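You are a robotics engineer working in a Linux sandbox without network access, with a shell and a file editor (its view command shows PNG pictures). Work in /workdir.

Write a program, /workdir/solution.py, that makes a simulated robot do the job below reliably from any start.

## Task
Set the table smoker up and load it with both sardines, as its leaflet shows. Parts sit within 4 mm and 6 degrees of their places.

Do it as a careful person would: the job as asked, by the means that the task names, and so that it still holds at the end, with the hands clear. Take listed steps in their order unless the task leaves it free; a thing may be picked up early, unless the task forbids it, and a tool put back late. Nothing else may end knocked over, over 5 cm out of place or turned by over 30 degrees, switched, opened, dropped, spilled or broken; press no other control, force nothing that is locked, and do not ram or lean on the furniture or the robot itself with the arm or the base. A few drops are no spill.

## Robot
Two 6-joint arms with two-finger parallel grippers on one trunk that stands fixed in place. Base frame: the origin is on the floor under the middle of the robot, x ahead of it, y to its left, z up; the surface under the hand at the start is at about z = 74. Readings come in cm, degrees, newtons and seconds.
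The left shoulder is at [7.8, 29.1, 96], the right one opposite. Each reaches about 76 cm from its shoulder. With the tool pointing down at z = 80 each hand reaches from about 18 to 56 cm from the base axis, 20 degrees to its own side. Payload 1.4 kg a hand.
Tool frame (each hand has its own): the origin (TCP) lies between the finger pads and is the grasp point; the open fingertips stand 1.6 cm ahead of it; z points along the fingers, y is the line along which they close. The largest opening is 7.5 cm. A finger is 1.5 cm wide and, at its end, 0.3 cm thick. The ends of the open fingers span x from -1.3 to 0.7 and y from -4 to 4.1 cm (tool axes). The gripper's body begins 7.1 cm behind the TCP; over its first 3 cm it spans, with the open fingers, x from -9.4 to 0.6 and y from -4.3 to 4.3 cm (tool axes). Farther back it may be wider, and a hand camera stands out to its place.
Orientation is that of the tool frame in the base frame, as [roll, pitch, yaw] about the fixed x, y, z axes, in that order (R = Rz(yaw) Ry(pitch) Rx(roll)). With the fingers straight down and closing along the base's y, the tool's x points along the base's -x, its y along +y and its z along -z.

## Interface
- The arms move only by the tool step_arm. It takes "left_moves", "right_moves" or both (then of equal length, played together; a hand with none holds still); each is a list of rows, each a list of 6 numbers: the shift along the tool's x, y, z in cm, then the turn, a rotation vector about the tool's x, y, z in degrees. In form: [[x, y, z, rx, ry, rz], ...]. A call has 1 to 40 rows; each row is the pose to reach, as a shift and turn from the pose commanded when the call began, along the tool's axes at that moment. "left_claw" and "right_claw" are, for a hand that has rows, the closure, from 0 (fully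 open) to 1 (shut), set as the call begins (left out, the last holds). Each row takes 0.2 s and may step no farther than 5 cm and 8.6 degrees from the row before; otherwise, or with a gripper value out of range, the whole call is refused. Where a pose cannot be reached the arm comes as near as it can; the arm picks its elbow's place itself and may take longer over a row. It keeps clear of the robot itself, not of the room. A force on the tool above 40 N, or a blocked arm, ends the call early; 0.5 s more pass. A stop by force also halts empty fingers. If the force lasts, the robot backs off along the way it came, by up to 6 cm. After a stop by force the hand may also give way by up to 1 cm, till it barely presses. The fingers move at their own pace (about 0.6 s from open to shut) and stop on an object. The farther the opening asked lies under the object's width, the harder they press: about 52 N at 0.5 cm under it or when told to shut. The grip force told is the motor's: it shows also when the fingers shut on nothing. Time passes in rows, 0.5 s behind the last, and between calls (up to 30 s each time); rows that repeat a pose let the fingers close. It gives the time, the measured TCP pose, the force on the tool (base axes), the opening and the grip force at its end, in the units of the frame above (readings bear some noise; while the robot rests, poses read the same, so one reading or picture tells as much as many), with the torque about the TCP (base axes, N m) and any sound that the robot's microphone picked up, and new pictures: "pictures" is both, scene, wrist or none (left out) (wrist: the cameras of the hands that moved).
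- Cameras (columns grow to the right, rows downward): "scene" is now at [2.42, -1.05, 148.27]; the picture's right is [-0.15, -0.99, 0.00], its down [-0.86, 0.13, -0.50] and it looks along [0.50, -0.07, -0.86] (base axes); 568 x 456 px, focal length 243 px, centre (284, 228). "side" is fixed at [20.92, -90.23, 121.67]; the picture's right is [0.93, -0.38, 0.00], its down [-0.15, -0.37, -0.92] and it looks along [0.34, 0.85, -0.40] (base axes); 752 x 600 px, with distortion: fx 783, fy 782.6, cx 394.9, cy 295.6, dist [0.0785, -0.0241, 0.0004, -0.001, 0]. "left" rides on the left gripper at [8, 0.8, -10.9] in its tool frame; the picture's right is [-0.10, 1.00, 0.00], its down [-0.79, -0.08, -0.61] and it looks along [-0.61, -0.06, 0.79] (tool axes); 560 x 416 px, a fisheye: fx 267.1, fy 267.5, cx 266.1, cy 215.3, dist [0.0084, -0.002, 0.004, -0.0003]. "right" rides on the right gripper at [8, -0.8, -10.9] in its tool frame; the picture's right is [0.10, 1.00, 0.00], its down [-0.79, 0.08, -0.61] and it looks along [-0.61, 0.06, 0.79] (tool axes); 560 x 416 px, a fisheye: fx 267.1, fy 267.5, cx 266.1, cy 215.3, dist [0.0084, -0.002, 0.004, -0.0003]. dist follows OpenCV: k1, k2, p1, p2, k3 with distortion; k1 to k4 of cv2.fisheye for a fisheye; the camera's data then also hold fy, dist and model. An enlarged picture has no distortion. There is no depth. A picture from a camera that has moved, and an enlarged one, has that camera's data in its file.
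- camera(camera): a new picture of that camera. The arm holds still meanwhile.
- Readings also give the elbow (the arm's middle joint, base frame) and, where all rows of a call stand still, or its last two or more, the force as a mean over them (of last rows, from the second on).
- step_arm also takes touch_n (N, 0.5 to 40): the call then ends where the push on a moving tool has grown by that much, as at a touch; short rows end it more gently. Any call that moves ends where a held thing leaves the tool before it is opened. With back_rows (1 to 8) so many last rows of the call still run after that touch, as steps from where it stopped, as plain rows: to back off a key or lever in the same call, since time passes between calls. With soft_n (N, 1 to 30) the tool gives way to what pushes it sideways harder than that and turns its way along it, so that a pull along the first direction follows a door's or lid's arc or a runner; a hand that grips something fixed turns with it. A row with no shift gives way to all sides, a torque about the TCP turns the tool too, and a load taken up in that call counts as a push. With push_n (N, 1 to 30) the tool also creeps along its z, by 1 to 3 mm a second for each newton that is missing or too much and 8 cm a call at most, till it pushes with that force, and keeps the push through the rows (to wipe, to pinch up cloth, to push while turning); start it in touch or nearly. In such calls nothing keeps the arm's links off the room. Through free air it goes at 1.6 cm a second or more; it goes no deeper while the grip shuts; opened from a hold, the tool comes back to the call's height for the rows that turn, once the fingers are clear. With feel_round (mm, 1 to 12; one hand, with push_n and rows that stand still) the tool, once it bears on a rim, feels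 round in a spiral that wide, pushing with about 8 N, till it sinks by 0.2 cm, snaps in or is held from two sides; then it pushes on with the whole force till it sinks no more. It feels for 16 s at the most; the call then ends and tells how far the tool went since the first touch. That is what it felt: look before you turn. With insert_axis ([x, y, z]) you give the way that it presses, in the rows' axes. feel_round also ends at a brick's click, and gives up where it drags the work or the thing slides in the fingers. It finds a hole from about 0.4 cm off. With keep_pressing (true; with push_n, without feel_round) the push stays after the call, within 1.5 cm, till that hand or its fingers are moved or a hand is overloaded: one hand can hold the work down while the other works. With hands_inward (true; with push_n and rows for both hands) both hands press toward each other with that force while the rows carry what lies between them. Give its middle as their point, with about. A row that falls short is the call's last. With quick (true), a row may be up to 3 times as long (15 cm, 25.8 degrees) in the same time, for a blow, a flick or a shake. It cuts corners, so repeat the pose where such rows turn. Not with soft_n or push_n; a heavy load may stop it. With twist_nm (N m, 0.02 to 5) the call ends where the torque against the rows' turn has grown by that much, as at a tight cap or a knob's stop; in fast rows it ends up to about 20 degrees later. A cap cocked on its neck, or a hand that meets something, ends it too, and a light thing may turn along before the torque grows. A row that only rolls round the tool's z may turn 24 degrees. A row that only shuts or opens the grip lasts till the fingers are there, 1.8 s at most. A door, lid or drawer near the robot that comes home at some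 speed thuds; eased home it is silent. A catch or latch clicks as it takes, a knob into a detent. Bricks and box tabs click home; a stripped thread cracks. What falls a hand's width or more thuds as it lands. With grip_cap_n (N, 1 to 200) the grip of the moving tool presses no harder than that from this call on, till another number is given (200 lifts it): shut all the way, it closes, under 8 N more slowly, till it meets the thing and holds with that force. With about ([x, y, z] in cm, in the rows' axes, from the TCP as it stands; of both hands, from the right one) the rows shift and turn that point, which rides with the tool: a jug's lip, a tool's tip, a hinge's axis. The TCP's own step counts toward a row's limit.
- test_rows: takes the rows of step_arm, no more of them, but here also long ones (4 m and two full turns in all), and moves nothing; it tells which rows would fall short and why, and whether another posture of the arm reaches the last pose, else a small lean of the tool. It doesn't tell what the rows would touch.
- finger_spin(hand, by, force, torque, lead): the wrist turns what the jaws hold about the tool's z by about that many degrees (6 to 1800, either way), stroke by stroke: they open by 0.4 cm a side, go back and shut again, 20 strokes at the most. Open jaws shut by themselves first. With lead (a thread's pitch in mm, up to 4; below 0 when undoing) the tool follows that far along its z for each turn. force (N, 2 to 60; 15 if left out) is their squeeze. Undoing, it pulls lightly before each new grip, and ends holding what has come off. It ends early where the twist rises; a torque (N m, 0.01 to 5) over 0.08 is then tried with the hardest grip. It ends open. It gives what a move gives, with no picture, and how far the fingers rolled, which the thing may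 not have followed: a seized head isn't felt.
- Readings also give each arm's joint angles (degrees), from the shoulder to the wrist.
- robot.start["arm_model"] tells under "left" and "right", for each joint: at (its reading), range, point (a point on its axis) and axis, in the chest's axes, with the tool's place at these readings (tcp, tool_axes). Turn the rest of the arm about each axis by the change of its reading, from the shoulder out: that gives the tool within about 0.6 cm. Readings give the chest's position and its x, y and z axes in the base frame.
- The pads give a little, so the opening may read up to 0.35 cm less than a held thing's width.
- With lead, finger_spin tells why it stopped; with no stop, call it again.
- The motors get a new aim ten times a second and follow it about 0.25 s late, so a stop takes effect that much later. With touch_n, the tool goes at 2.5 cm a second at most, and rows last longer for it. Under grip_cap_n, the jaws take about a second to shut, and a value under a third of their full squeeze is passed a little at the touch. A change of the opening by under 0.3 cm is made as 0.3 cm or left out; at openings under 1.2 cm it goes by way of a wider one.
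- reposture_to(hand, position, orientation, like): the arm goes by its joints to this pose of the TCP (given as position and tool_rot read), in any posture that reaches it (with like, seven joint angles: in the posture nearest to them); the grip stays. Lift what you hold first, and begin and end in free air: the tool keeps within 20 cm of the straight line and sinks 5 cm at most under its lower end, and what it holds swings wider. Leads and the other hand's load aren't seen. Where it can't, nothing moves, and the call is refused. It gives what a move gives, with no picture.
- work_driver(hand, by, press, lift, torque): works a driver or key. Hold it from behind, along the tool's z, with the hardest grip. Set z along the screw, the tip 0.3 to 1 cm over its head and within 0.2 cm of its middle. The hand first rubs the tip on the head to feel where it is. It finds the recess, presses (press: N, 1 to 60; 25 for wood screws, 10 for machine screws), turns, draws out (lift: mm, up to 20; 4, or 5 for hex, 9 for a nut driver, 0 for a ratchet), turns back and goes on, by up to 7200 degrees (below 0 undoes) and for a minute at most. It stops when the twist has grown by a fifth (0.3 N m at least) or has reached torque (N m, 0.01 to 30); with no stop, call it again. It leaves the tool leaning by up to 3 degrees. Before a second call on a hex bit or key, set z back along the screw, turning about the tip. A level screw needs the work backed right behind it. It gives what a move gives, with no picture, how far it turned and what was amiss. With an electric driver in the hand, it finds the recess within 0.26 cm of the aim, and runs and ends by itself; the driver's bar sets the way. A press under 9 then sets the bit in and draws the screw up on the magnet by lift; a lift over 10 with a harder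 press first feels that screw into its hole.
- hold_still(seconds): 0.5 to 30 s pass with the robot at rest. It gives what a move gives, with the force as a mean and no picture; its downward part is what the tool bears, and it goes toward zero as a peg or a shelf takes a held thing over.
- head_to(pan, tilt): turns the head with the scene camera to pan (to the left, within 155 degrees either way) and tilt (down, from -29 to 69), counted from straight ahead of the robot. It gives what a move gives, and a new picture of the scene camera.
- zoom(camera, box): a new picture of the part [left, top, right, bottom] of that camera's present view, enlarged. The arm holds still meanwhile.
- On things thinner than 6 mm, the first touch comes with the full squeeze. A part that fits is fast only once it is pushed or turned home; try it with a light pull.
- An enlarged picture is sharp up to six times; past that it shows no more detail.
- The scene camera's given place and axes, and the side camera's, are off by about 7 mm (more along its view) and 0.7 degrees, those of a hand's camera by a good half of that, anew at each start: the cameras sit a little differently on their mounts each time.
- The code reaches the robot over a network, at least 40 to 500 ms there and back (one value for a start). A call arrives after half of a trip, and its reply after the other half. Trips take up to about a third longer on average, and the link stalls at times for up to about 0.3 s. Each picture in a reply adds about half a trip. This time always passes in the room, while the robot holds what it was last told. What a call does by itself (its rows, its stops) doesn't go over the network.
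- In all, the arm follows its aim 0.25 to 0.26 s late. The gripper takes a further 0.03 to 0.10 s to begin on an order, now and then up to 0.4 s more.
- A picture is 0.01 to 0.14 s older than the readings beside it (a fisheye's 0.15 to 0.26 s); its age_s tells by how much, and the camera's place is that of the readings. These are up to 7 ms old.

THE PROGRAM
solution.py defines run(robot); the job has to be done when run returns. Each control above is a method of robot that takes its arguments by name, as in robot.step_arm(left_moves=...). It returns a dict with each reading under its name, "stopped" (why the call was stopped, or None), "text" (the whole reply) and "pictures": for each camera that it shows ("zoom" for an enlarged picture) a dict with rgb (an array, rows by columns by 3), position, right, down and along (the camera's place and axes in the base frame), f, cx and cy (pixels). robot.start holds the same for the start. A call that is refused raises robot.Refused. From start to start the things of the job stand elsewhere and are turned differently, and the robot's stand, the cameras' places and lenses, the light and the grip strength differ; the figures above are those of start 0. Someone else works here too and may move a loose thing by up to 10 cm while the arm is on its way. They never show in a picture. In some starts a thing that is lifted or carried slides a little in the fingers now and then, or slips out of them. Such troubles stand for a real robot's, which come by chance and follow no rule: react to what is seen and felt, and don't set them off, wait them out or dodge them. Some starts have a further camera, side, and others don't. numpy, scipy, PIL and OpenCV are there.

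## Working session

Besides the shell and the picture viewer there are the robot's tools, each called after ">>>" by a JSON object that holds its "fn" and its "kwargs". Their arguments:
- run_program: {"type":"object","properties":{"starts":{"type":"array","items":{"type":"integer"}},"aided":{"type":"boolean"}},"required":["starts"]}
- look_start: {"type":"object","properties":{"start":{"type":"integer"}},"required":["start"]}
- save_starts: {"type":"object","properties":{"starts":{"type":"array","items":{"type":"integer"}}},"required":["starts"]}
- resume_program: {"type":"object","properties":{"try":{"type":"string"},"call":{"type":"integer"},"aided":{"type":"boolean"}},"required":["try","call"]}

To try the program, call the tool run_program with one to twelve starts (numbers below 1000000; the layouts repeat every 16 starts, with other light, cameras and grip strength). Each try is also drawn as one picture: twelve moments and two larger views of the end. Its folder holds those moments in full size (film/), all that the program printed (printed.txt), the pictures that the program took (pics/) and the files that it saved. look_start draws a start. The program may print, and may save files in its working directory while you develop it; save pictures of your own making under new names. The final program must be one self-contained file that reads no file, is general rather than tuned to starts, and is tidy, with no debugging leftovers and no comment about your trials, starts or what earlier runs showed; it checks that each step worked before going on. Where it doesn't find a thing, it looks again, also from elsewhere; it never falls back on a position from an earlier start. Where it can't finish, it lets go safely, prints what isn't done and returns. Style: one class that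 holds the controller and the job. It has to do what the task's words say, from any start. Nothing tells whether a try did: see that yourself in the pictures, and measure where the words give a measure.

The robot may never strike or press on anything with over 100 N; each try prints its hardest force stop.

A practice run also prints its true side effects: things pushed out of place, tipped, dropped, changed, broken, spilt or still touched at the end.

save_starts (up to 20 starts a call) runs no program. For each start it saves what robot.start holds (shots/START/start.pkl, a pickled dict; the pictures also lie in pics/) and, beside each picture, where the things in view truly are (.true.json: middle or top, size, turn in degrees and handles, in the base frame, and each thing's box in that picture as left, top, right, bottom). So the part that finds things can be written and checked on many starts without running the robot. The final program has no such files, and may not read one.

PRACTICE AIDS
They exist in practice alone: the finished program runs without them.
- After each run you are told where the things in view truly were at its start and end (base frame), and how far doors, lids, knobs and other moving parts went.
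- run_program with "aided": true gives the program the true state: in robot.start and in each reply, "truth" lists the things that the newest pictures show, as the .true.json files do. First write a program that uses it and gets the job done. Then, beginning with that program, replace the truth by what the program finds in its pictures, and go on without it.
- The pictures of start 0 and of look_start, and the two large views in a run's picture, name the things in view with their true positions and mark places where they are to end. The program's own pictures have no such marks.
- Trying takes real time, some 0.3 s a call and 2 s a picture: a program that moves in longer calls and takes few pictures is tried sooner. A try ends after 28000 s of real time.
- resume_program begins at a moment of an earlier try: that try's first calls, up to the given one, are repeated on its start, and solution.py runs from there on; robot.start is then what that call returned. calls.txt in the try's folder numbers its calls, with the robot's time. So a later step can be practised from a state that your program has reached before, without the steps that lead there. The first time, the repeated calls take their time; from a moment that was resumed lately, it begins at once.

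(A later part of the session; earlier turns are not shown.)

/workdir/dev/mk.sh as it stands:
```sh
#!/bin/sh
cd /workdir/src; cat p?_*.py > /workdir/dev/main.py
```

```bash
cd /workdir; wc -l src/*.py; sh dev/mk.sh; wc dev/main.py; ls runs | tail -20
```

```text
  152 src/p1_geometry.py
  186 src/p2_shapes.py
  207 src/p3_vision.py
  283 src/p4_plan.py
  779 src/p5_job.py
 1607 total
 1607 11148 88272 dev/main.py
014_start7
014_start9
015_start43
016_start43
017_start10
017_start11
017_start12
017_start13
017_start14
017_start15
017_start4
017_start5
018_start11
018_start17
018_start18
018_start19
018_start24
018_start26
018_start4
018_start5
```

```bash
cd /workdir; cat src/p5_job.py
```

```text
# ---------------------------------------------------------------- the job

PARTS = ('stand', 'pan', 'lid', 'plate', 'burner', 'tray', 'sardine 1', 'sardine 2', 'rack', 'cup')
LEAST_SHARE = {'stand': .55, 'pan': .55, 'lid': .8, 'plate': .8, 'burner': .72, 'tray': .75, 'sardine': .68, 'rack': .6, 'cup': .65}
SQUEEZE, SMALL = {'sardine': 4, 'cup': 14}, ('sardine', 'cup')
TALLEST, HOVER, TRAY_FLOOR = 8, 1, .4
HALVES = [(19, 74, -8, 46), (19, 74, -48, 8)]
LOOKOUTS = [(hand, tool((x, side * y, 97), 180, lean), (x - 14, x + 20, side * y - 24, side * y + 24))
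            for hand, side in zip(HANDS, (1, -1)) for x, y, lean in ((38, 20, 0), (50, 18, 20))]
PARKED = {'left': tool((28, 38, 97)), 'right': tool((28, -38, 97))}
WEIGHT = {'stand': 11, 'burner': 1.2, 'pan': 4.5, 'cup': .3, 'plate': 2.3, 'rack': 1, 'sardine': .3, 'lid': 4}
GIVE = np.degrees(.01) / np.array([80, 80, 80, 10, 10, 10])  # degrees that a joint yields to one N cm
SAG, FRICTION = np.array([0, -.2, -.1, 0, 0, 0]), np.array([.38, 1.45, .95, .85, .8, .58])
STICTION = np.array([.08, .2, .28, .2, .1, .1])
JOINT_RANGE = np.array([[-140, -20, 19, -87.5, -87.5, -117.5], [140, 110, 170, 87.5, 87.5, 117.5]])
FINGERTIPS = np.array([(.1, 0, 1.2), (-2, 0, 1.2), (.1, 1.5, 1.2), (.1, -1.5, 1.2), (.1, 0, -.5)])
RESTING_LEAD, LONGEST_LEAD = 7, 8.3  # an aim much farther ahead of the tool makes the arm count as blocked
SEARCH = ((0, 0), (0, 0), (.2, 0), (-.2, 0), (0, .2), (0, -.2), (0, 0))
ROUNDS, MOST_TROUBLES, MOST_REPEATS = 50, 20, 5
Hold = namedtuple('Hold', 'name hand grasp origin')


class SmokerJob:
    """Keeps a Kalman filter over the poses of cameras, hands and parts, steers the soft arms by it, and does the job.
    A RuntimeError ends an attempt at a step; the step is then planned anew from what the cameras show."""

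    def __init__(self, robot):
        self.robot = robot
        self.parent, self.local, self.given = {}, {}, {}
        frames = ('scene', 'left', 'right', 'left camera', 'right camera') + PARTS
        self.slot = {name: slice(6 * index, 6 * index + 6) for index, name in enumerate(frames)}
        self.covariance = np.zeros((6 * len(frames),) * 2)
        self.opening, self.command, self.lag, self.lag_covariance = {}, {}, {}, {}
        self.unsure, self.lost = set(), set(PARTS)
        self.done, self.flips, self.shunned, self.placings = [], [0, 180], [], dict.fromkeys(STEPS, 0)
        self.hold = self.scene = self.ground = None
        self.note(robot.start)
        self.put('scene', None, EYE, spread((.7, .7, 1.2), .8))
        for hand in HANDS:
            self.put(hand, None, EYE, spread(.6, 3))
            self.put(hand + ' camera', hand, EYE, spread(.35, .4))
            self.given[hand + ' camera'] = inv(self.given[hand]) @ camera_pose(robot.start['pictures'][hand])
            self.command[hand] = self.given[hand]
            self.lag[hand] = np.c_[SAG, FRICTION]
            self.lag_covariance[hand] = np.array([np.diag([.6, .2 * friction]) ** 2 for friction in FRICTION])

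    # ------------------------------------------------------------ where things are

    def put(self, name, parent, T, covariance):
        """Starts a frame afresh at T in its parent (None: the room)."""
        self.parent[name], self.local[name] = parent, T
        self.covariance[self.slot[name]] = self.covariance[:, self.slot[name]] = 0
        self.doubt(name, covariance)

    def doubt(self, name, covariance):
        self.covariance[self.slot[name], self.slot[name]] += covariance

    def base(self, name):
        return self.world(self.parent[name]) @ self.given.get(name, EYE)

    def world(self, name):
        return EYE if name is None else self.base(name) @ self.local[name]

    def layout(self):
        return {name: self.world(name) for name in PARTS if name in self.local}

    def chain(self, name):
        """A frame and all that it rides on."""
        return [] if name is None else [name] + self.chain(self.parent.get(name))

    def holder(self, name):
        return next((link for link in self.chain(name) if link in HANDS), None)

    def group(self, name):
        """The parts that ride on a frame, with the frame itself if it is a part."""
        return [part for part in self.layout() if name in self.chain(part)]

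    def relative(self, viewer, name):
        """A frame's pose as seen from another, and how nudges of all frames act on it."""
        T, effect = self.world(name), np.zeros((6, len(self.covariance)))
        for sign, frame in ((1, name), (-1, viewer)):
            for link in self.chain(frame):
                effect[:, self.slot[link]] += sign * lever(T[:3, 3] - self.world(link)[:3, 3]) @ both(self.base(link))
        return inv(self.world(viewer)) @ T, both(self.world(viewer)).T @ effect

    def uncertainty(self, viewer, name):
        effect = self.relative(viewer, name)[1]
        return effect @ self.covariance @ effect.T

    def learn(self, viewer, name, information, pull):
        """Takes in evidence on the nudge of a frame's pose as seen from another."""
        effect = self.relative(viewer, name)[1]
        gain = self.covariance @ effect.T @ np.linalg.inv(np.eye(6) + information @ effect @ self.covariance @ effect.T)
        for frame in self.local:
            self.local[frame] = nudge(self.local[frame], gain[self.slot[frame]] @ pull)
        self.covariance -= gain @ information @ effect @ self.covariance
        self.covariance = (self.covariance + self.covariance.T) / 2

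    def lay_flat(self, name, level):
        """Takes in that a part lies flat at this level in its parent."""
        T = self.local[name]
        information = np.diag([0, 0, 1 / .02, 1 / .002, 1 / .002, 0]) ** 2
        self.learn(self.parent[name], name, information, information @ between(T, flat(*T[:2, 3], level, heading(T))))

    def leeway(self, name):
        """How a part may have moved unnoticed, as a covariance in its parent."""
        if name in HANDS:
            return spread(.3, .6)
        if self.parent[name] in HANDS:
            arm = lever(self.local[name][:3, 3])
            roll, swivel = 2 if kind(name) == 'sardine' else .3, .3 if self.opening[self.parent[name]] < 1 else 1.5
            return arm @ spread((.3, .02, .3), (roll, 3, swivel)) @ arm.T
        if name in self.unsure or (kind(name) == 'sardine' and self.parent[name] and name not in self.done):
            return spread((.3, .3, .3), (3, 3, 2 * (kind(name) not in ROUND)))
        play = .2 if self.parent[name] else 1
        return spread((.4 * play, .4 * play, 0), (0, 0, 3 * play * (kind(name) not in ROUND)))

    # ------------------------------------------------------------ looking

    def note(self, reply):
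        for hand in HANDS:
            if hand + '_position' in reply:
                T = pose(reply[hand + '_position'], Rotation.from_euler('xyz', reply[hand + '_tool_rot'], degrees=True).as_matrix())
                if hand in self.local:
                    step = between(self.given[hand], T)
                    way, angle = np.linalg.norm(step[:3]), np.degrees(np.linalg.norm(step[3:]))
                    moved = min(1., 5 * way)
                    self.doubt(hand, spread(.05 * moved + .012 * way + .004 * angle, .15 * moved + .025 * way + .015 * angle))
                    for name in self.layout():
                        if self.parent[name] == hand:
                            self.doubt(name, .002 * moved * self.leeway(name))
                self.given[hand], self.opening[hand] = T, reply[hand + '_opening']
        return reply

    def observe(self, camera, picture, focus):
        """Fits all that a picture shows. Gives for each part in view how well it fits, 1 being enough. Those in focus
        are also searched for where they may have been moved to, and are noted as lost or as found."""
        eye, hand, edges = inv(self.world(camera)), camera.split()[0], with_edges(picture)
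        shown = [name for name, T in self.layout().items() if in_view(picture, apply(eye @ T, SKELETON[kind(name)])).mean() > .15]
        shown.sort(key=lambda name: np.linalg.norm((eye @ self.world(name))[:3, 3]) + 50 * (name in focus) + 50 * (name in self.unsure))
        held = [name for name in shown if self.holder(name)]
        standing, shares = [name for name in shown if name not in held], {}
        if hand in HANDS:
            for name in held:
                shares[name] = self.fit(camera, edges, [name], [name] * (name in focus))
            if held:
                cover = [apply(self.relative(camera, name)[0], SKELETON[kind(name)]) for name in held]
                edges = with_edges(picture, np.vstack(cover))
            else:
                self.sight_fingers(hand, edges)
            steady = [name for name in standing if name not in self.unsure]
            if len(steady) > 1:
                self.fit(camera, edges, steady, [hand])
        for name in standing:
            shares[name] = self.fit(camera, edges, [name], [name] * (name in focus))
        if hand not in HANDS:
            for name in held:
                shares[name] = self.fit(camera, edges, [name], [self.holder(name), name] * (name in focus))
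        shares = {name: share / LEAST_SHARE[kind(name)] for name, share in shares.items() if share is not None}
        self.lost |= {name for name in focus if shares.get(name, 1) < .65}
        self.lost -= {name for name in focus if shares.get(name, 0) > 1}
        return shares

    def fit(self, camera, picture, members, suspects):
        """Fits parts to a picture as one body and takes in the result. If they fit much better with the suspect
        frames shifted, those are taken to have moved. Gives the share of edges found, or None if too few show."""
        name, eye = members[0], inv(self.world(camera))
        blockers = [(gripper_shape(self.opening[hand]), eye @ self.world(hand), .15 if camera.startswith(hand) else .5) for hand in HANDS]
        blockers += [(SHAPES[kind(other)], eye @ T, .08) for other, T in self.layout().items() if other not in members]
        shapes = [(SHAPES[kind(member)], self.relative(name, member)[0]) for member in members]
        T, effect = self.relative(camera, name)
        if kind(name) == 'sardine' and len(members) == 1:
            picture = with_edges(picture, picture['cover'], np.linalg.norm(T[:3, 3]))
        expected, least = effect @ self.covariance @ effect.T + spread(.05, .3), min(LEAST_SHARE[kind(member)] for member in members)
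        found, moved = match(picture, shapes, T, expected, blockers), 0
        if found.count < 30:
            return None
        if suspects and found.count > 60:
            leeway = sum(effect[:, self.slot[frame]] @ self.leeway(frame) @ effect[:, self.slot[frame]].T for frame in suspects)
            for scale, margin in ((1, .08), (12, .15)):
                if found.share < least or (scale == 1 and len(members) == 1):
                    looser = match(picture, shapes, T, expected + scale * leeway, blockers)
                    if looser.score > found.score + margin and looser.count > .8 * found.count and looser.share > .9 * least:
                        found, moved = looser, scale
        if found.share > .75 * least:
            for frame in suspects:
                self.doubt(frame, moved * self.leeway(frame))
            floor = spread(.12, .5) if len(members) > 1 else spread((.03, .03, .3), .25) if camera == 'scene' else spread(.02, .12)
            self.learn(camera, name, *tempered(found, floor))
        return found.share if found.count > 60 else None

    def sight_fingers(self, hand, picture):
        camera = hand + ' camera'
        found = match(picture, [(fingers_shape(self.opening[hand]), EYE)], self.relative(camera, hand)[0], self.uncertainty(camera, hand))
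        if found.share > .5:
            self.learn(camera, hand, *tempered(found, spread(.05, .5)))

    def look(self, hand, *focus):
        return self.observe(hand + ' camera', self.robot.camera(camera=hand)['pictures'][hand], focus)

    def enlarge(self, points):
        """A picture of these points of the room from the scene camera."""
        pixels = project(self.scene, apply(inv(self.world('scene')), points))
        size = np.array(self.scene['rgb'].shape[1::-1])
        low, high = np.clip(pixels.min(0), 0, size - 30), np.clip(pixels.max(0) + 1, 30, size)
        return self.robot.zoom(camera='scene', box=[int(edge) for edge in np.r_[low, high]])['pictures']['zoom']

    def close_up(self, parts):
        points = np.vstack([apply(T, SKELETON[kind(name)]) for name, T in parts])
        return self.enlarge(np.vstack([points + shift for shift in mirrored([(3, 3, 0)])]))

    def inspect(self, *focus):
        """Looks at these parts closely with the scene camera."""
        return self.observe('scene', self.close_up([(name, self.world(name)) for name in focus]), focus)

    def overview(self, region):
        return self.enlarge([(x, y, TABLE) for x in region[:2] for y in region[2:]])

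    def viewpoints(self):
        """A camera and its pictures of regions of the table: first from the head, then from the free hands."""
        yield 'scene', [(self.overview(region), region) for region in HALVES]
        for hand, place, region in LOOKOUTS:
            if not self.group(hand):
                self.park(HANDS[hand == 'left'])
                self.travel(hand, place)
                picture = self.robot.camera(camera=hand)['pictures'][hand]
                self.observe(hand + ' camera', picture, [])
                yield hand + ' camera', [(picture, region)]

    def find(self):
        """Searches for the lost parts, each with what it bears."""
        for camera, pictures in self.viewpoints():
            eye = self.world(camera)
            views = [(with_edges(picture), *from_above(picture, eye, region), region) for picture, region in pictures]
            for search_for in (self.find_flat, self.find_askew):
                for name in PARTS:
                    if name in self.lost and not self.holder(name):
                        search_for(name, camera, eye, views)
            if all(map(self.holder, self.lost)):
                return
        if self.lost != {'tray'} or self.ground is None:
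            raise RuntimeError('not found: ' + ', '.join(sorted(self.lost)))

    def members(self, name):
        return [(SHAPES[kind(part)], self.relative(name, part)[0]) for part in self.group(name)] or [(SHAPES[kind(name)], EYE)]

    def offers(self, name, eye, views, level, loose, things=()):
        """Likely poses of a part as seen from eye, the best first, each with the picture that shows it."""
        members, blockers = self.members(name), [(SHAPES[what], inv(eye) @ T, .08) for what, T in things]
        found = [(match(picture, members, inv(eye) @ T, turned(loose + spread(.3, .3), inv(eye)), blockers), picture)
                 for picture, view, above, region in views for T in candidates(view, above, region, kind(name), members, level, 6)]
        found.sort(key=lambda entry: -entry[0].share)
< truncated lines 255-485 >
...m(self.miss(name, SKELETON[what], planned), axis=1).max() > 3:
                raise RuntimeError(f'the {name} is not where it was')

        wide, things = min(grasp.opening + 1, 7.5), others(self.layout(), name)
        opening = wide if room(apply(above(0), hull(wide)), things).min() > .2 else grasp.opening
        tight = [height for height in np.arange(0, 5, .2) if room(apply(above(height), hull(opening)), things).min() < .45]
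        top = max([2 * (grasp.centre[2] - (grasp.pose @ [.1, 0, 1.6, 1])[2])] + tight)
        self.travel(hand, above(7))
        self.grip(hand, opening)
        watch()
        self.move(hand, above(top + 1.3), pace=1.2)
        watch()
        for _ in range(3):
            self.steer(hand, FINGERTIPS, lambda: above(top + .8), watch, .2)
            if self.lower(hand, FINGERTIPS, above, .05, .22) < .45:
                break
        else:
            raise RuntimeError(f'the fingers do not get round the {name}')
        watch()
        self.hold = Hold(name, hand, grasp, self.world(name))
        self.grip(hand, 0, SQUEEZE.get(what, 200))
        if not self.is_gripping():
            raise RuntimeError(f'the fingers shut to {self.opening[hand]} cm on the {name}')

    def is_gripping(self):
        width = self.hold.grasp.width
        return max(width - .7, .1) < self.opening[self.hold.hand] < width + .4

    def lift(self, name, hand, grasp, height=3.5):
        """Picks a part and takes it up; between the pads it is squared up."""
        self.pick(name, hand, grasp)
        step, square = between(EYE, inv(grasp.pose) @ self.relative(name, hand)[0]), grasp.width < 1
        T = inv(grasp.pose @ nudge(EYE, step * [1, 0, 1, kind(name) == 'sardine', 1, not square]))
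        arm, roll = lever(T[:3, 3]), 2 if kind(name) in ('pan', 'sardine') else .7
        self.put(name, hand, T, arm @ spread((.15, .05, .15), (roll, 2, .6 if square else 2)) @ arm.T)
        self.unsure.discard(name)
        self.lag_covariance[hand][1:5, 0, 0] += .1
        self.move(hand, flat(z=height) @ self.world(hand), pace=height / 4)
        self.watch_load()

    def watch_load(self, support=None):
        """Looks at the load and at what it is to stand on. A small load, which is easily hidden, is told by its width."""
        name, hand = self.hold[:2]
        self.look(hand, name, *self.chain(support))
        if not self.is_gripping() or (name in self.lost and kind(name) not in SMALL):
            raise RuntimeError(f'the {name} is not in the hand as it was')
        if support:
            self.inspect(name, *self.chain(support))
        self.lost.discard(name)
        if support in self.lost:
            raise RuntimeError(f'the {support} is not where it was')

    def seat(self, place, from_afar):
        """Takes the load to its place in its support, lining it up above each narrow passage on the way.
        Where it catches, it is drawn up and tried again a little to one side."""
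        name, hand = self.hold[:2]
        what = kind(name)
        (support, _, gates, clearance, _), foot, shift = SEATS[what], FOOT[what], (0, 0)
        bottom, deep_enough = (0, .7 * gates[-1]) if gates[-1] else (.12, 1.2)

        def above(height):
            T = flat(z=height) @ self.world(support) @ place @ flat(*shift)
            return T @ flat(yaw=heading(inv(T) @ self.world(name)) * (what in ROUND and height < gates[0] + 1.2))

        def watch():
            self.watch_load(support)

        def heights():
            return -self.miss(name, foot, above(0))[:, 2]

        def passes(gate, level):
            hover = gate + (1 if gate else .6)
            if heights().min() < hover - 1:
                self.move(hand, flat(z=hover - heights().min()) @ self.world(hand), pace=.6)
                watch()
            self.steer(name, foot, lambda: above(hover), watch, .55 * clearance)
            self.lower(name, foot, above, max(gate - 1, level), .65 * clearance)
            watch()
            if heights().max() > max(gate - .45, deep_enough):
                return False
            return gate - 1 < level or self.lower(name, foot, above, level, .65 * clearance) < level + 1

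        if from_afar:
            self.travel(hand, above(gates[0] + 3) @ inv(self.local[name]))
            watch()
            self.move(hand, above(gates[0] + 1.6) @ inv(self.local[name]), pace=1)
        watch()
        for attempt, shift in enumerate(SEARCH):
            ahead = [gate for gate in gates if gate < heights().max() + .45] or gates[-1:]
            shift = np.multiply(shift, heights().max() > deep_enough)
            if all(passes(gate, level) for gate, level in zip(ahead, [*np.add(ahead[1:], .8), bottom])):
                if self.is_near(name, foot.mean(0)[None], above(0), .18 + .03 * attempt):
                    break
        if heights().max() > 2:
            raise RuntimeError(f'the {name} does not go into its seat')
        self.placings[name] += 1
        self.let_go(support)

    def put_down(self, goal):
        """Stands the load on the table."""
        name, hand = self.hold[:2]
        self.travel(hand, flat(z=4) @ goal @ inv(self.local[name]))
        for height in (2, 1):
            self.look(hand, name)
            self.inspect(name)
            self.move(hand, flat(z=height) @ goal @ inv(self.local[name]), pace=1)
        self.lower(name, FOOT[kind(name)], lambda height: flat(z=height) @ goal, -.1, .4)
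        self.let_go()

    def release(self):
        """Lowers the load, if there still is one, till it stands on something, and lets go."""
        hand, start = self.hold.hand, self.world(self.hold.hand)
        try:
            if self.group(hand) and not self.is_gripping():
                self.drop()
            elif self.group(hand) and self.hold.name != 'stand':
                self.lower(hand, FINGERTIPS, lambda height: flat(z=height - 8) @ start, 0, 1)
        finally:
            self.let_go()

    def drop(self):
        """Takes the load to have slipped out and fallen."""
        name = self.hold.name
        T = fallen(kind(name), self.world(name), others(self.layout(), *self.group(name)))
        self.put(name, None, T, spread((1, 1, .4), 4))
        self.unsure.add(name)
        self.lost.add(name)

    def let_go(self, support=None):
        """Opens the hand, draws it up clear of the part and looks how that lies."""
        (name, hand, grasp, _), self.hold = self.hold, None
        if self.parent[name] == hand:
            self.put(name, support, self.relative(support, name)[0], self.uncertainty(support, name) + spread(.12, 1.2))
        self.unsure.add(name)
        self.grip(hand, min(max(grasp.opening, self.opening[hand] + 1.1), 7.5))
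        self.lag_covariance[hand][1:5, 0, 0] += .1
        self.move(hand, flat(z=2.5) @ self.world(hand), flat(z=5.5) @ self.world(hand), pace=1.2)
        self.look(hand, name)

    def can_carry_off(self):
        """Whether the load is held and nothing is in its way upward."""
        name, hand = self.hold[:2]
        swept = apply(self.world(name), SKELETON[kind(name)]) + np.arange(1, 9, .25)[:, None, None] * [0, 0, 1]
        free = room(swept, others(self.layout(), *self.group(name))).min() > .15
        return free and name != 'stand' and self.parent[name] == hand and self.is_gripping()

    # ------------------------------------------------------------ the steps

    def arrange(self):
        """One move toward a stand that the arms reach well: a slide, held by its ring just off the table, or else a
        neighbour put aside. Tells whether there was one to make."""
        layout = self.layout()
        cost, route = best_slide(layout, self.done, self.ground, self.flips)
        neighbour = cost > CRAMPED and clearing(layout, self.done, self.ground, self.flips, cost)
        if neighbour:
            self.shift(*neighbour)
            return True
        hand, grasp, route = stroke(layout, self.done, route, self.shunned)
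        if route:
            self.lift('stand', hand, grasp, HOVER)
            for goal in route:
                self.move(hand, flat(z=HOVER) @ goal @ grasp.pose, pace=.8)
                self.watch_load()
            self.lower(hand, FINGERTIPS, lambda height: flat(z=height) @ route[-1] @ grasp.pose, -.2, 1)
            self.let_go()
        return bool(route)

    def shift(self, name, plan):
        self.lift(name, plan.hand, plan.grasp)
        self.put_down(plan.goal)

    def step(self, name):
        """Takes a part to its seat, or makes a move that has to come before that."""
        layout, what = self.layout(), kind(name)
        support, loose = SEATS[what].support, self.parent[name] is None
        if name == 'sardine 1' and loose and 'sardine 2' not in self.done:
            self.flips = list(outlook(layout, self.done, layout['stand'][None], [0, 180])[1])
        goal = seat_pose(name, layout, self.flips[0] * (what == 'sardine'))
        plan = transfer(name, layout, goal, rise(name), self.shunned)
        sideways, _, _, angle = self.offset(name)
        from_afar = sideways > 1.6 or angle > 15
        if from_afar and loose and (name == 'pan' or name == 'burner' and plan.cost > 2) and self.arrange():
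            return
        if from_afar and plan.cost > DETOUR + 1:
            first = stopover(name, layout, goal, self.ground, self.shunned)
            if first.cost + TOLL < plan.cost:
                return self.shift(name, first)
        if not from_afar and plan.cost == np.inf:
            plan = transfer(name, {**layout, name: self.nearest_seat(name)}, goal, 0, self.shunned)
        if plan.cost == np.inf:
            raise RuntimeError(f'no hand reaches the {name} and its seat')
        self.lift(name, plan.hand, plan.grasp, 3.5 if from_afar else .5)
        self.seat(inv(layout[support]) @ plan.goal, from_afar)

    def nearest_seat(self, name):
        seats = [seat_pose(name, self.layout(), flip) for flip in (self.flips if kind(name) == 'sardine' else (0, 180))]
        return min(seats, key=lambda T: abs(heading(inv(T) @ self.world(name))))

    def offset(self, name):
        """How far a part is from its seat: sideways, in height, in tilt and in heading."""
        T = inv(self.nearest_seat(name)) @ self.world(name)
        return np.linalg.norm(T[:2, 3]), abs(T[2, 3]), tilt(T), abs(heading(T)) * (kind(name) not in ROUND)

    def seated(self, name):
        sideways = .45 if name in self.done else min(.26 + .04 * self.placings[name], .39)
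        return (np.array(self.offset(name)) < (sideways, SEATS[kind(name)].slack, 5.5, 4.5)).all()

    def locate(self):
        """Checks where the parts are that nothing covers, and searches for those that are not there."""
        if self.scene is None:
            self.scene = self.note(self.robot.head_to(pan=0, tilt=56))['pictures']['scene']
            self.given['scene'] = camera_pose(self.scene)
        else:
            fits = [self.observe('scene', self.overview(region), []) for region in HALVES]
            for name in filter(self.is_exposed, self.layout()):
                if name in self.lost | self.unsure or max(shares.get(name, 0) for shares in fits) < 1:
                    fit = self.inspect(*self.chain(name)).get(name)
                    if fit is not None:
                        (self.lost.add if fit < (.7 if self.parent[name] else 1) else self.lost.discard)(name)
            self.lost = set(filter(self.is_exposed, self.lost))
        if self.lost:
            self.find()
            for hand in HANDS:
                self.park(hand)

    def is_exposed(self, name):
        covered = name in self.done and name != 'pan' and kind(name) != kind(max(self.done, key=STEPS.index))
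        return not covered and not self.holder(name)

    def take_stock(self):
        """Frees the hands and takes them out of the way, looks where everything is, and judges what is done."""
        if self.hold and not self.can_carry_off():
            self.release()
        for hand in HANDS:
            self.park(hand)
        self.locate()
        if self.hold:
            name, hand, grasp, origin = self.hold
            self.put_down(resting_place(name, self.layout(), self.ground, hand, grasp._replace(pose=inv(self.local[name])), origin))
            return self.take_stock()
        if self.ground is None:
            self.ground = known_table(self.layout())
        self.done = [name for name in self.done if not self.is_exposed(name) or self.seated(name)]
        for name in self.to_do()[:1]:
            support, level, _, _, slack = SEATS[kind(name)]
            if name in self.unsure and self.offset(name)[0] < 1.6:
                if self.parent[name] != support:
                    self.put(name, support, self.relative(support, name)[0], self.uncertainty(support, name))
                self.settle(name, level, slack)
                self.inspect(*self.chain(name))
            if self.parent[name] == support and name not in self.unsure | self.lost and self.seated(name):
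                self.done.append(name)
        for name in self.unsure & {name for name in PARTS if self.parent[name] is None}:
            self.settle(name, TABLE + TRAY_FLOOR * ('tray' in self.underneath(self.world(name))), .6)

    def settle(self, name, level, slack):
        """Takes a part that was let go as lying flat at this level, if it looks so."""
        foot = FOOT[kind(name)]
        heights = apply(self.local[name], foot)[:, 2] - foot[:, 2] - level
        if np.ptp(heights) < (.25 if kind(name) in ROUND else .55) and abs(heights.mean()) < slack:
            self.lay_flat(name, level)
            self.unsure.discard(name)

    def to_do(self):
        return [name for name in STEPS if name not in self.done]

    def give_up(self):
        """Puts down what is held where it came from, takes the hands away and tells what is not done."""
        actions = [lambda: self.hold and self.can_carry_off() and self.put_down(self.hold.origin), lambda: self.hold and self.release()]
        for action in actions + [lambda hand=hand: self.park(hand) for hand in HANDS]:
            try:
                action()
            except (RuntimeError, self.robot.Refused) as trouble:
                print(trouble)
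        print('Not done:', ', '.join(self.to_do()) or 'the last check')

    def run(self):
        troubles = []
        for _ in range(ROUNDS):
            try:
                self.take_stock()
                if not self.to_do():
                    return print('The smoker is set up and loaded.')
                self.step(self.to_do()[0])
            except (RuntimeError, self.robot.Refused) as trouble:
                print(trouble)
                self.shunned += [(hand, self.world(hand)) for hand in HANDS]
                troubles.append(str(trouble))
                if len(troubles) == MOST_TROUBLES or troubles.count(troubles[-1]) == MOST_REPEATS:
                    break
        self.give_up()


def run(robot):
    SmokerJob(robot).run()
```

```bash
cd /workdir; sed -n 250,490p src/p5_job.py
```

```text
        """Likely poses of a part as seen from eye, the best first, each with the picture that shows it."""
        members, blockers = self.members(name), [(SHAPES[what], inv(eye) @ T, .08) for what, T in things]
        found = [(match(picture, members, inv(eye) @ T, turned(loose + spread(.3, .3), inv(eye)), blockers), picture)
                 for picture, view, above, region in views for T in candidates(view, above, region, kind(name), members, level, 6)]
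        found.sort(key=lambda entry: -entry[0].share)
        return [(fit.pose, picture) for fit, picture in found if fit.share > LEAST_SHARE[kind(name)] - .1]

    def underneath(self, T, *ignored):
        """The parts that are known to stand where T is."""
        return {name for name, place in self.layout().items() if not (self.holder(name) or name in self.lost or name in ignored)
                and (np.abs(apply(inv(place), T[:3, 3])[:2]) < HALF_SIZE[kind(name)] + .5).all()}

    def find_flat(self, name, camera, eye, views):
        """Searches for a part lying flat on the table, or a fish on the tray."""
        what, group = kind(name), self.group(name)
        loose = spread((.5, .5, .05), (.3, .3, 3 * (what not in ROUND)))
        for seen, picture in self.offers(name, eye, views, TABLE, loose):
            eye = self.world(camera)
            T = eye @ seen
            covered = self.underneath(T, *group)
            if covered - ({'tray'} if what == 'sardine' else set()):
                continue
            level = TABLE + TRAY_FLOOR * bool(covered)
            T = flat(*(T[:2, 3] + (eye[:2, 3] - T[:2, 3]) * (level - T[2, 3]) / (eye[2, 3] - T[2, 3])), level, heading(T))
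            if len(group) > 1 and abs(heading(inv(self.world(name)) @ T)) > 90:
                T = T @ flat(yaw=180)
            picture = self.close_up([(name, T)]) if camera == 'scene' else picture
            if what == 'sardine':
                edges, wide = with_edges(picture), turned(4 * loose, inv(eye))
                fits = [match(edges, self.members(name), inv(eye) @ T @ flat(yaw=flip), wide) for flip in (0, 180)]
                T = eye @ max(fits, key=lambda fit: fit.score).pose
            doubt = spread((.7, .7, .03), (.1, .1, 3 * (what not in ROUND)))
            if self.confirm(name, camera, picture, flat(*T[:2, 3], level, heading(T)), doubt, False):
                return

    def find_askew(self, name, camera, eye, views):
        """Searches for a part that was let go, lying in any way on other things near there."""
        if name in self.unsure:
            last, loose = self.world(name), spread((.5, .5, 1.2), (7, 7, 3 * (kind(name) not in ROUND)))
            things = others(self.layout(), *self.group(name), *self.lost, *filter(self.holder, self.layout()))
            for seen, picture in self.offers(name, eye, views, max(last[2, 3], TABLE + .7), loose, things):
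                T = self.world(camera) @ seen
                if np.linalg.norm(T[:2, 3] - last[:2, 3]) < 10:
                    if self.confirm(name, camera, self.close_up([(name, T)]) if camera == 'scene' else picture, T, loose, True):
                        return

    def confirm(self, name, camera, picture, T, covariance, unsure):
        """Takes a part to be at T if the picture bears that out."""
        before, was_unsure = (self.parent.get(name), self.local.get(name)), set(self.unsure)
        self.put(name, None, T, covariance)
        (self.unsure.add if unsure else self.unsure.discard)(name)
        shares = self.observe(camera, picture, [name])
        if max(shares.get(part, 0) for part in self.group(name)) > 1:
            self.lost -= set(self.group(name))
            return True
        if before[1] is None:
            del self.local[name], self.parent[name]
        else:
            self.put(name, *before, covariance)
        self.unsure = was_unsure
        return False

    # ------------------------------------------------------------ moving

    def sag(self, hand, q):
        """How far the joints yield to the load at these angles."""
        if self.hold is None or self.parent[self.hold.name] != hand:
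            return np.zeros(6)
        heights = [(forward(hand, q + step) @ self.local[self.hold.name])[2, 3] for step in np.vstack([np.zeros(6), np.eye(6)])]
        return -WEIGHT[kind(self.hold.name)] * GIVE * np.degrees(np.array(heights[1:]) - heights[0])

    def drive(self, hand, route):
        """Leads the joints along a route of readings. Each joint's aim is set beyond its goal by its sag and its
        friction, and both are learnt from where the moves end. A long lead is eased off at the end; friction then holds."""
        start, aim = joints(hand, self.given[hand])[:6], joints(hand, self.command[hand])[:6]
        lag, aims, way, last = self.lag[hand], [], np.zeros(6), start.copy()
        for q in route:
            moving = np.abs(q - last) > .03
            way[moving], last[moving] = np.sign(q - last)[moving], q[moving]
            lead = lag[:, 0] + way * lag[:, 1] - self.sag(hand, q)
            length = np.linalg.norm((forward(hand, q + lead) - forward(hand, q))[:3, 3])
            aim = np.where((way != 0) | (len(route) > 6), q + lead * min(1, LONGEST_LEAD / length), aim)
            aims.append(aim)
        self.send(hand, aims + [aim, aim - .8 * way * lag[:, 1]] * int(length > RESTING_LEAD))
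        end = joints(hand, self.given[hand])[:6]
        far, short = np.abs(end - start)[1:4].sum(), aim - end + self.sag(hand, end)
        for j, covariance in enumerate(self.lag_covariance[hand]):
            covariance += np.diag([.05 + (.012 if j in (1, 2, 3) else .004) * far, .01 + .002 * far]) ** 2
            if way[j]:
                seen = np.array([1, way[j]])
                gain = covariance @ seen / (seen @ covariance @ seen + STICTION[j] ** 2)
                lag[j] += gain * (short[j] - seen @ lag[j])
                covariance -= np.outer(gain, seen @ covariance)
        lag[:, 1] = np.clip(lag[:, 1], .55 * FRICTION, 1.6 * FRICTION)

    def send(self, hand, aims):
        """Commands these joint angles one after another, in rows short enough."""
        poses = [self.command[hand]]
        for aim in aims:
            start, step = poses[-1], between(poses[-1], forward(hand, np.clip(aim, *JOINT_RANGE)))
            count = int(max(np.linalg.norm(step[:3]) / 4.5, np.degrees(np.linalg.norm(step[3:])) / 8)) + 1
            poses += [nudge(start, step * (index + 1) / count) for index in range(count)]
        poses = poses[1:] + poses[-1:]
        for first in range(0, len(poses), 40):
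            steps = [between(EYE, inv(self.command[hand]) @ T) for T in poses[first:first + 40]]
            rows = [[float(value) for value in np.r_[step[:3], np.degrees(step[3:])]] for step in steps]
            reply = self.note(self.robot.step_arm(**{hand + '_moves': rows}))
            self.command[hand] = poses[first:first + 40][-1]
            if reply['stopped']:
                self.command[hand] = self.given[hand]
                self.lag_covariance[hand][:, 0, 0] += 1
                if 'left the tool' in reply['stopped'] and self.group(hand):
                    self.drop()
                raise RuntimeError(f"the {hand} hand was stopped: {reply['stopped']}")

    def grip(self, hand, opening, squeeze=200):
        rows = [[0.] * 6] * (10 if squeeze < 200 else 4)
        closure = float(np.clip(1 - opening / 7.5, 0, 1))
        self.note(self.robot.step_arm(**{hand + '_moves': rows, hand + '_claw': closure}, grip_cap_n=squeeze))

    def move(self, hand, *goals, pace=2.0):
        """Takes the true tool through these poses, easing in and out of each."""
        route, start = [], self.world(hand)
        for goal in goals:
            route += [within_reach(hand, T @ inv(self.local[hand])) for T in eased(start, goal, pace)]
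            start = goal
        self.drive(hand, route)

    def travel(self, hand, goal):
        """Goes up, across just high enough to clear everything, and down to goal."""
        start, load = self.world(hand), self.group(hand)
        points = np.vstack([hull(self.opening[hand])] + [apply(inv(start) @ self.world(name), SKELETON[kind(name)]) for name in load])
        across = np.array(eased(flat(z=-start[2, 3]) @ start, flat(z=-goal[2, 3]) @ goal, 2))
        swept, things = apply(across, points), others(self.layout(), *load)
        strays = [apply(self.world(part), SKELETON[kind(part)])[:, 2].max() - TABLE for name in self.lost - set(load) for part in self.group(name)]
        unknown = max(strays + [TALLEST])
        if load and not strays:
            unknown *= (swept[..., :2] @ self.ground[:, :2].T + self.ground[:, 2])[..., self.ground[:, 0] > -.5].max(-1) > 2
        berth = 2.2 + 2 * np.sqrt(self.uncertainty(None, hand)[2, 2])
        height = max(min(start[2, 3], goal[2, 3]), TABLE + berth - (swept[..., 2] - unknown).min())
        while room(swept + [0, 0, height], things).min() < berth:
            height += .5
        self.move(hand, *(flat(z=max(0, height - T[2, 3])) @ T for T in (start, goal)), goal, pace=2.0 if load else 3.0)

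    def park(self, hand):
        """Takes a hand out of the way. The last bit goes by reposture_to, after which its command is known for sure."""
        if self.command[hand] is not PARKED[hand]:
            if self.scene is not None:
                self.travel(hand, PARKED[hand])
            orientation = Rotation.from_matrix(PARKED[hand][:3, :3]).as_euler('xyz', degrees=True)
            self.note(self.robot.reposture_to(hand=hand, position=PARKED[hand][:3, 3].tolist(), orientation=orientation.tolist()))
            self.command[hand], self.lag[hand][:, 0] = PARKED[hand], SAG

    def miss(self, frame, points, goal):
        """How far points of a frame are from where they would be with the frame at goal."""
        return apply(goal, points) - apply(self.world(frame), points)

    def is_near(self, frame, points, goal, sideways, upright=np.inf):
        shifts = self.miss(frame, points, goal)
        return np.linalg.norm(shifts[:, :2], axis=1).max() < sideways and abs(shifts[:, 2].mean()) < upright and np.ptp(shifts[:, 2]) < 2.6 * upright

    def trim(self, frame, points, goal, upright_weight):
        """Shifts points of a hand or its load toward goal by a small step, turning only joints that are worth their stiction.
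        Tells whether they followed."""
        hand, shifts, weights = self.holder(frame), self.miss(frame, points, goal), np.array([1, 1, upright_weight])
        riding = apply(inv(self.given[hand]) @ self.world(frame), points)
        q = joints(hand, self.given[hand])[:6]
        places = [apply(forward(hand, q + step), riding) for step in np.vstack([np.zeros(6), .01 * np.eye(6)])]
        slope = np.stack([((place - places[0]) * weights).ravel() / .01 for place in places[1:]], 1)
        slope, wanted = np.vstack([slope, .04 * np.eye(6)]), np.r_[(shifts * weights).ravel(), np.zeros(6)]
        plans = []
        for used in map(np.array, itertools.product((False, True), repeat=6)):
            if used.any():
                step = np.zeros(6)
                step[used] = np.linalg.lstsq(slope[:, used], wanted, rcond=None)[0]
                beyond = (np.abs(np.clip(q + step, *(JOINT_RANGE + [[1.5], [-1.5]])) - q - step)[used] ** 2).sum()
                plans.append((((slope @ step - wanted) ** 2).sum() + .5 * ((slope * STICTION)[:, used] ** 2).sum() + beyond, step))
        step = min(plans, key=lambda plan: plan[0])[1]
        self.drive(hand, [q + step * share for share in (.3, .7, 1)])
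        return (slope @ step) @ slope @ (joints(hand, self.given[hand])[:6] - q) > .2 * ((slope @ step) ** 2).sum()

    def steer(self, frame, points, goal, watch, sideways):
        """Brings points of a hand or its load to goal() by the arm's readings, till watch() no longer shows a miss.
        Where they don't follow, it stops pushing."""
        hand, stalls = self.holder(frame), 0
        for _ in range(3):
            for _ in range(7):
                if self.is_near(frame, points, goal(), sideways, .3) or stalls == 3:
                    break
                if not stalls:
                    lag = self.lag[hand].copy()
                stalls = 0 if self.trim(frame, points, goal(), sideways / .3) else stalls + 1
            if stalls == 3:
                self.relax(hand, lag)
            watch()
            if self.is_near(frame, points, goal(), 1.3 * sideways, .4) or stalls == 3:
                break
        if not self.is_near(frame, points, goal(), 1, 1):
            raise RuntimeError(f'the {hand} hand does not get where it should')

    def relax(self, hand, lag):
        """Takes the push out of a hand that has met something, and goes back to the lag known before that."""
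        self.lag[hand], q = lag, joints(hand, self.given[hand])[:6]
        self.send(hand, [q + lag[:, 0] - self.sag(hand, q)])

    def lower(self, frame, points, above, level, sideways):
        """Lowers points of a hand or its load bit by bit to above(level), keeping them in line. Ends early on contact."""
        hand = self.holder(frame)
        aim, waited, stalls = np.inf, 0, 0
        while True:
            height = -self.miss(frame, points, above(0))[:, 2].mean()
            in_line = self.is_near(frame, points, above(0), sideways) or waited == 2
            stalls = (stalls + 1) * (height > aim + .25)
            if not stalls:
                lag = self.lag[hand].copy()
            if height < level + .15 or stalls == 3 or (in_line and height > aim + .7):
                self.lag[hand] = lag
                return height
            if in_line or aim == np.inf:
                aim = min(aim, height)
                aim -= np.clip(aim - level, .3, .6) * in_line
            waited = (waited + 1) * (not in_line)
            self.trim(frame, points, above(aim), .6)

    # ------------------------------------------------------------ handling

    def pick(self, name, hand, grasp):
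        """Shuts the hand on a part, watching all the way down that the part stays where it was."""
        what, planned = kind(name), self.world(name)

        def above(height):
            return flat(z=height) @ self.world(name) @ grasp.pose

        def watch():
            self.look(hand, name)
            if name in self.lost or np.linalg.norm(self.miss(name, SKELETON[what], planned), axis=1).max() > 3:
                raise RuntimeError(f'the {name} is not where it was')

        wide, things = min(grasp.opening + 1, 7.5), others(self.layout(), name)
        opening = wide if room(apply(above(0), hull(wide)), things).min() > .2 else grasp.opening
        tight = [height for height in np.arange(0, 5, .2) if room(apply(above(height), hull(opening)), things).min() < .45]
```

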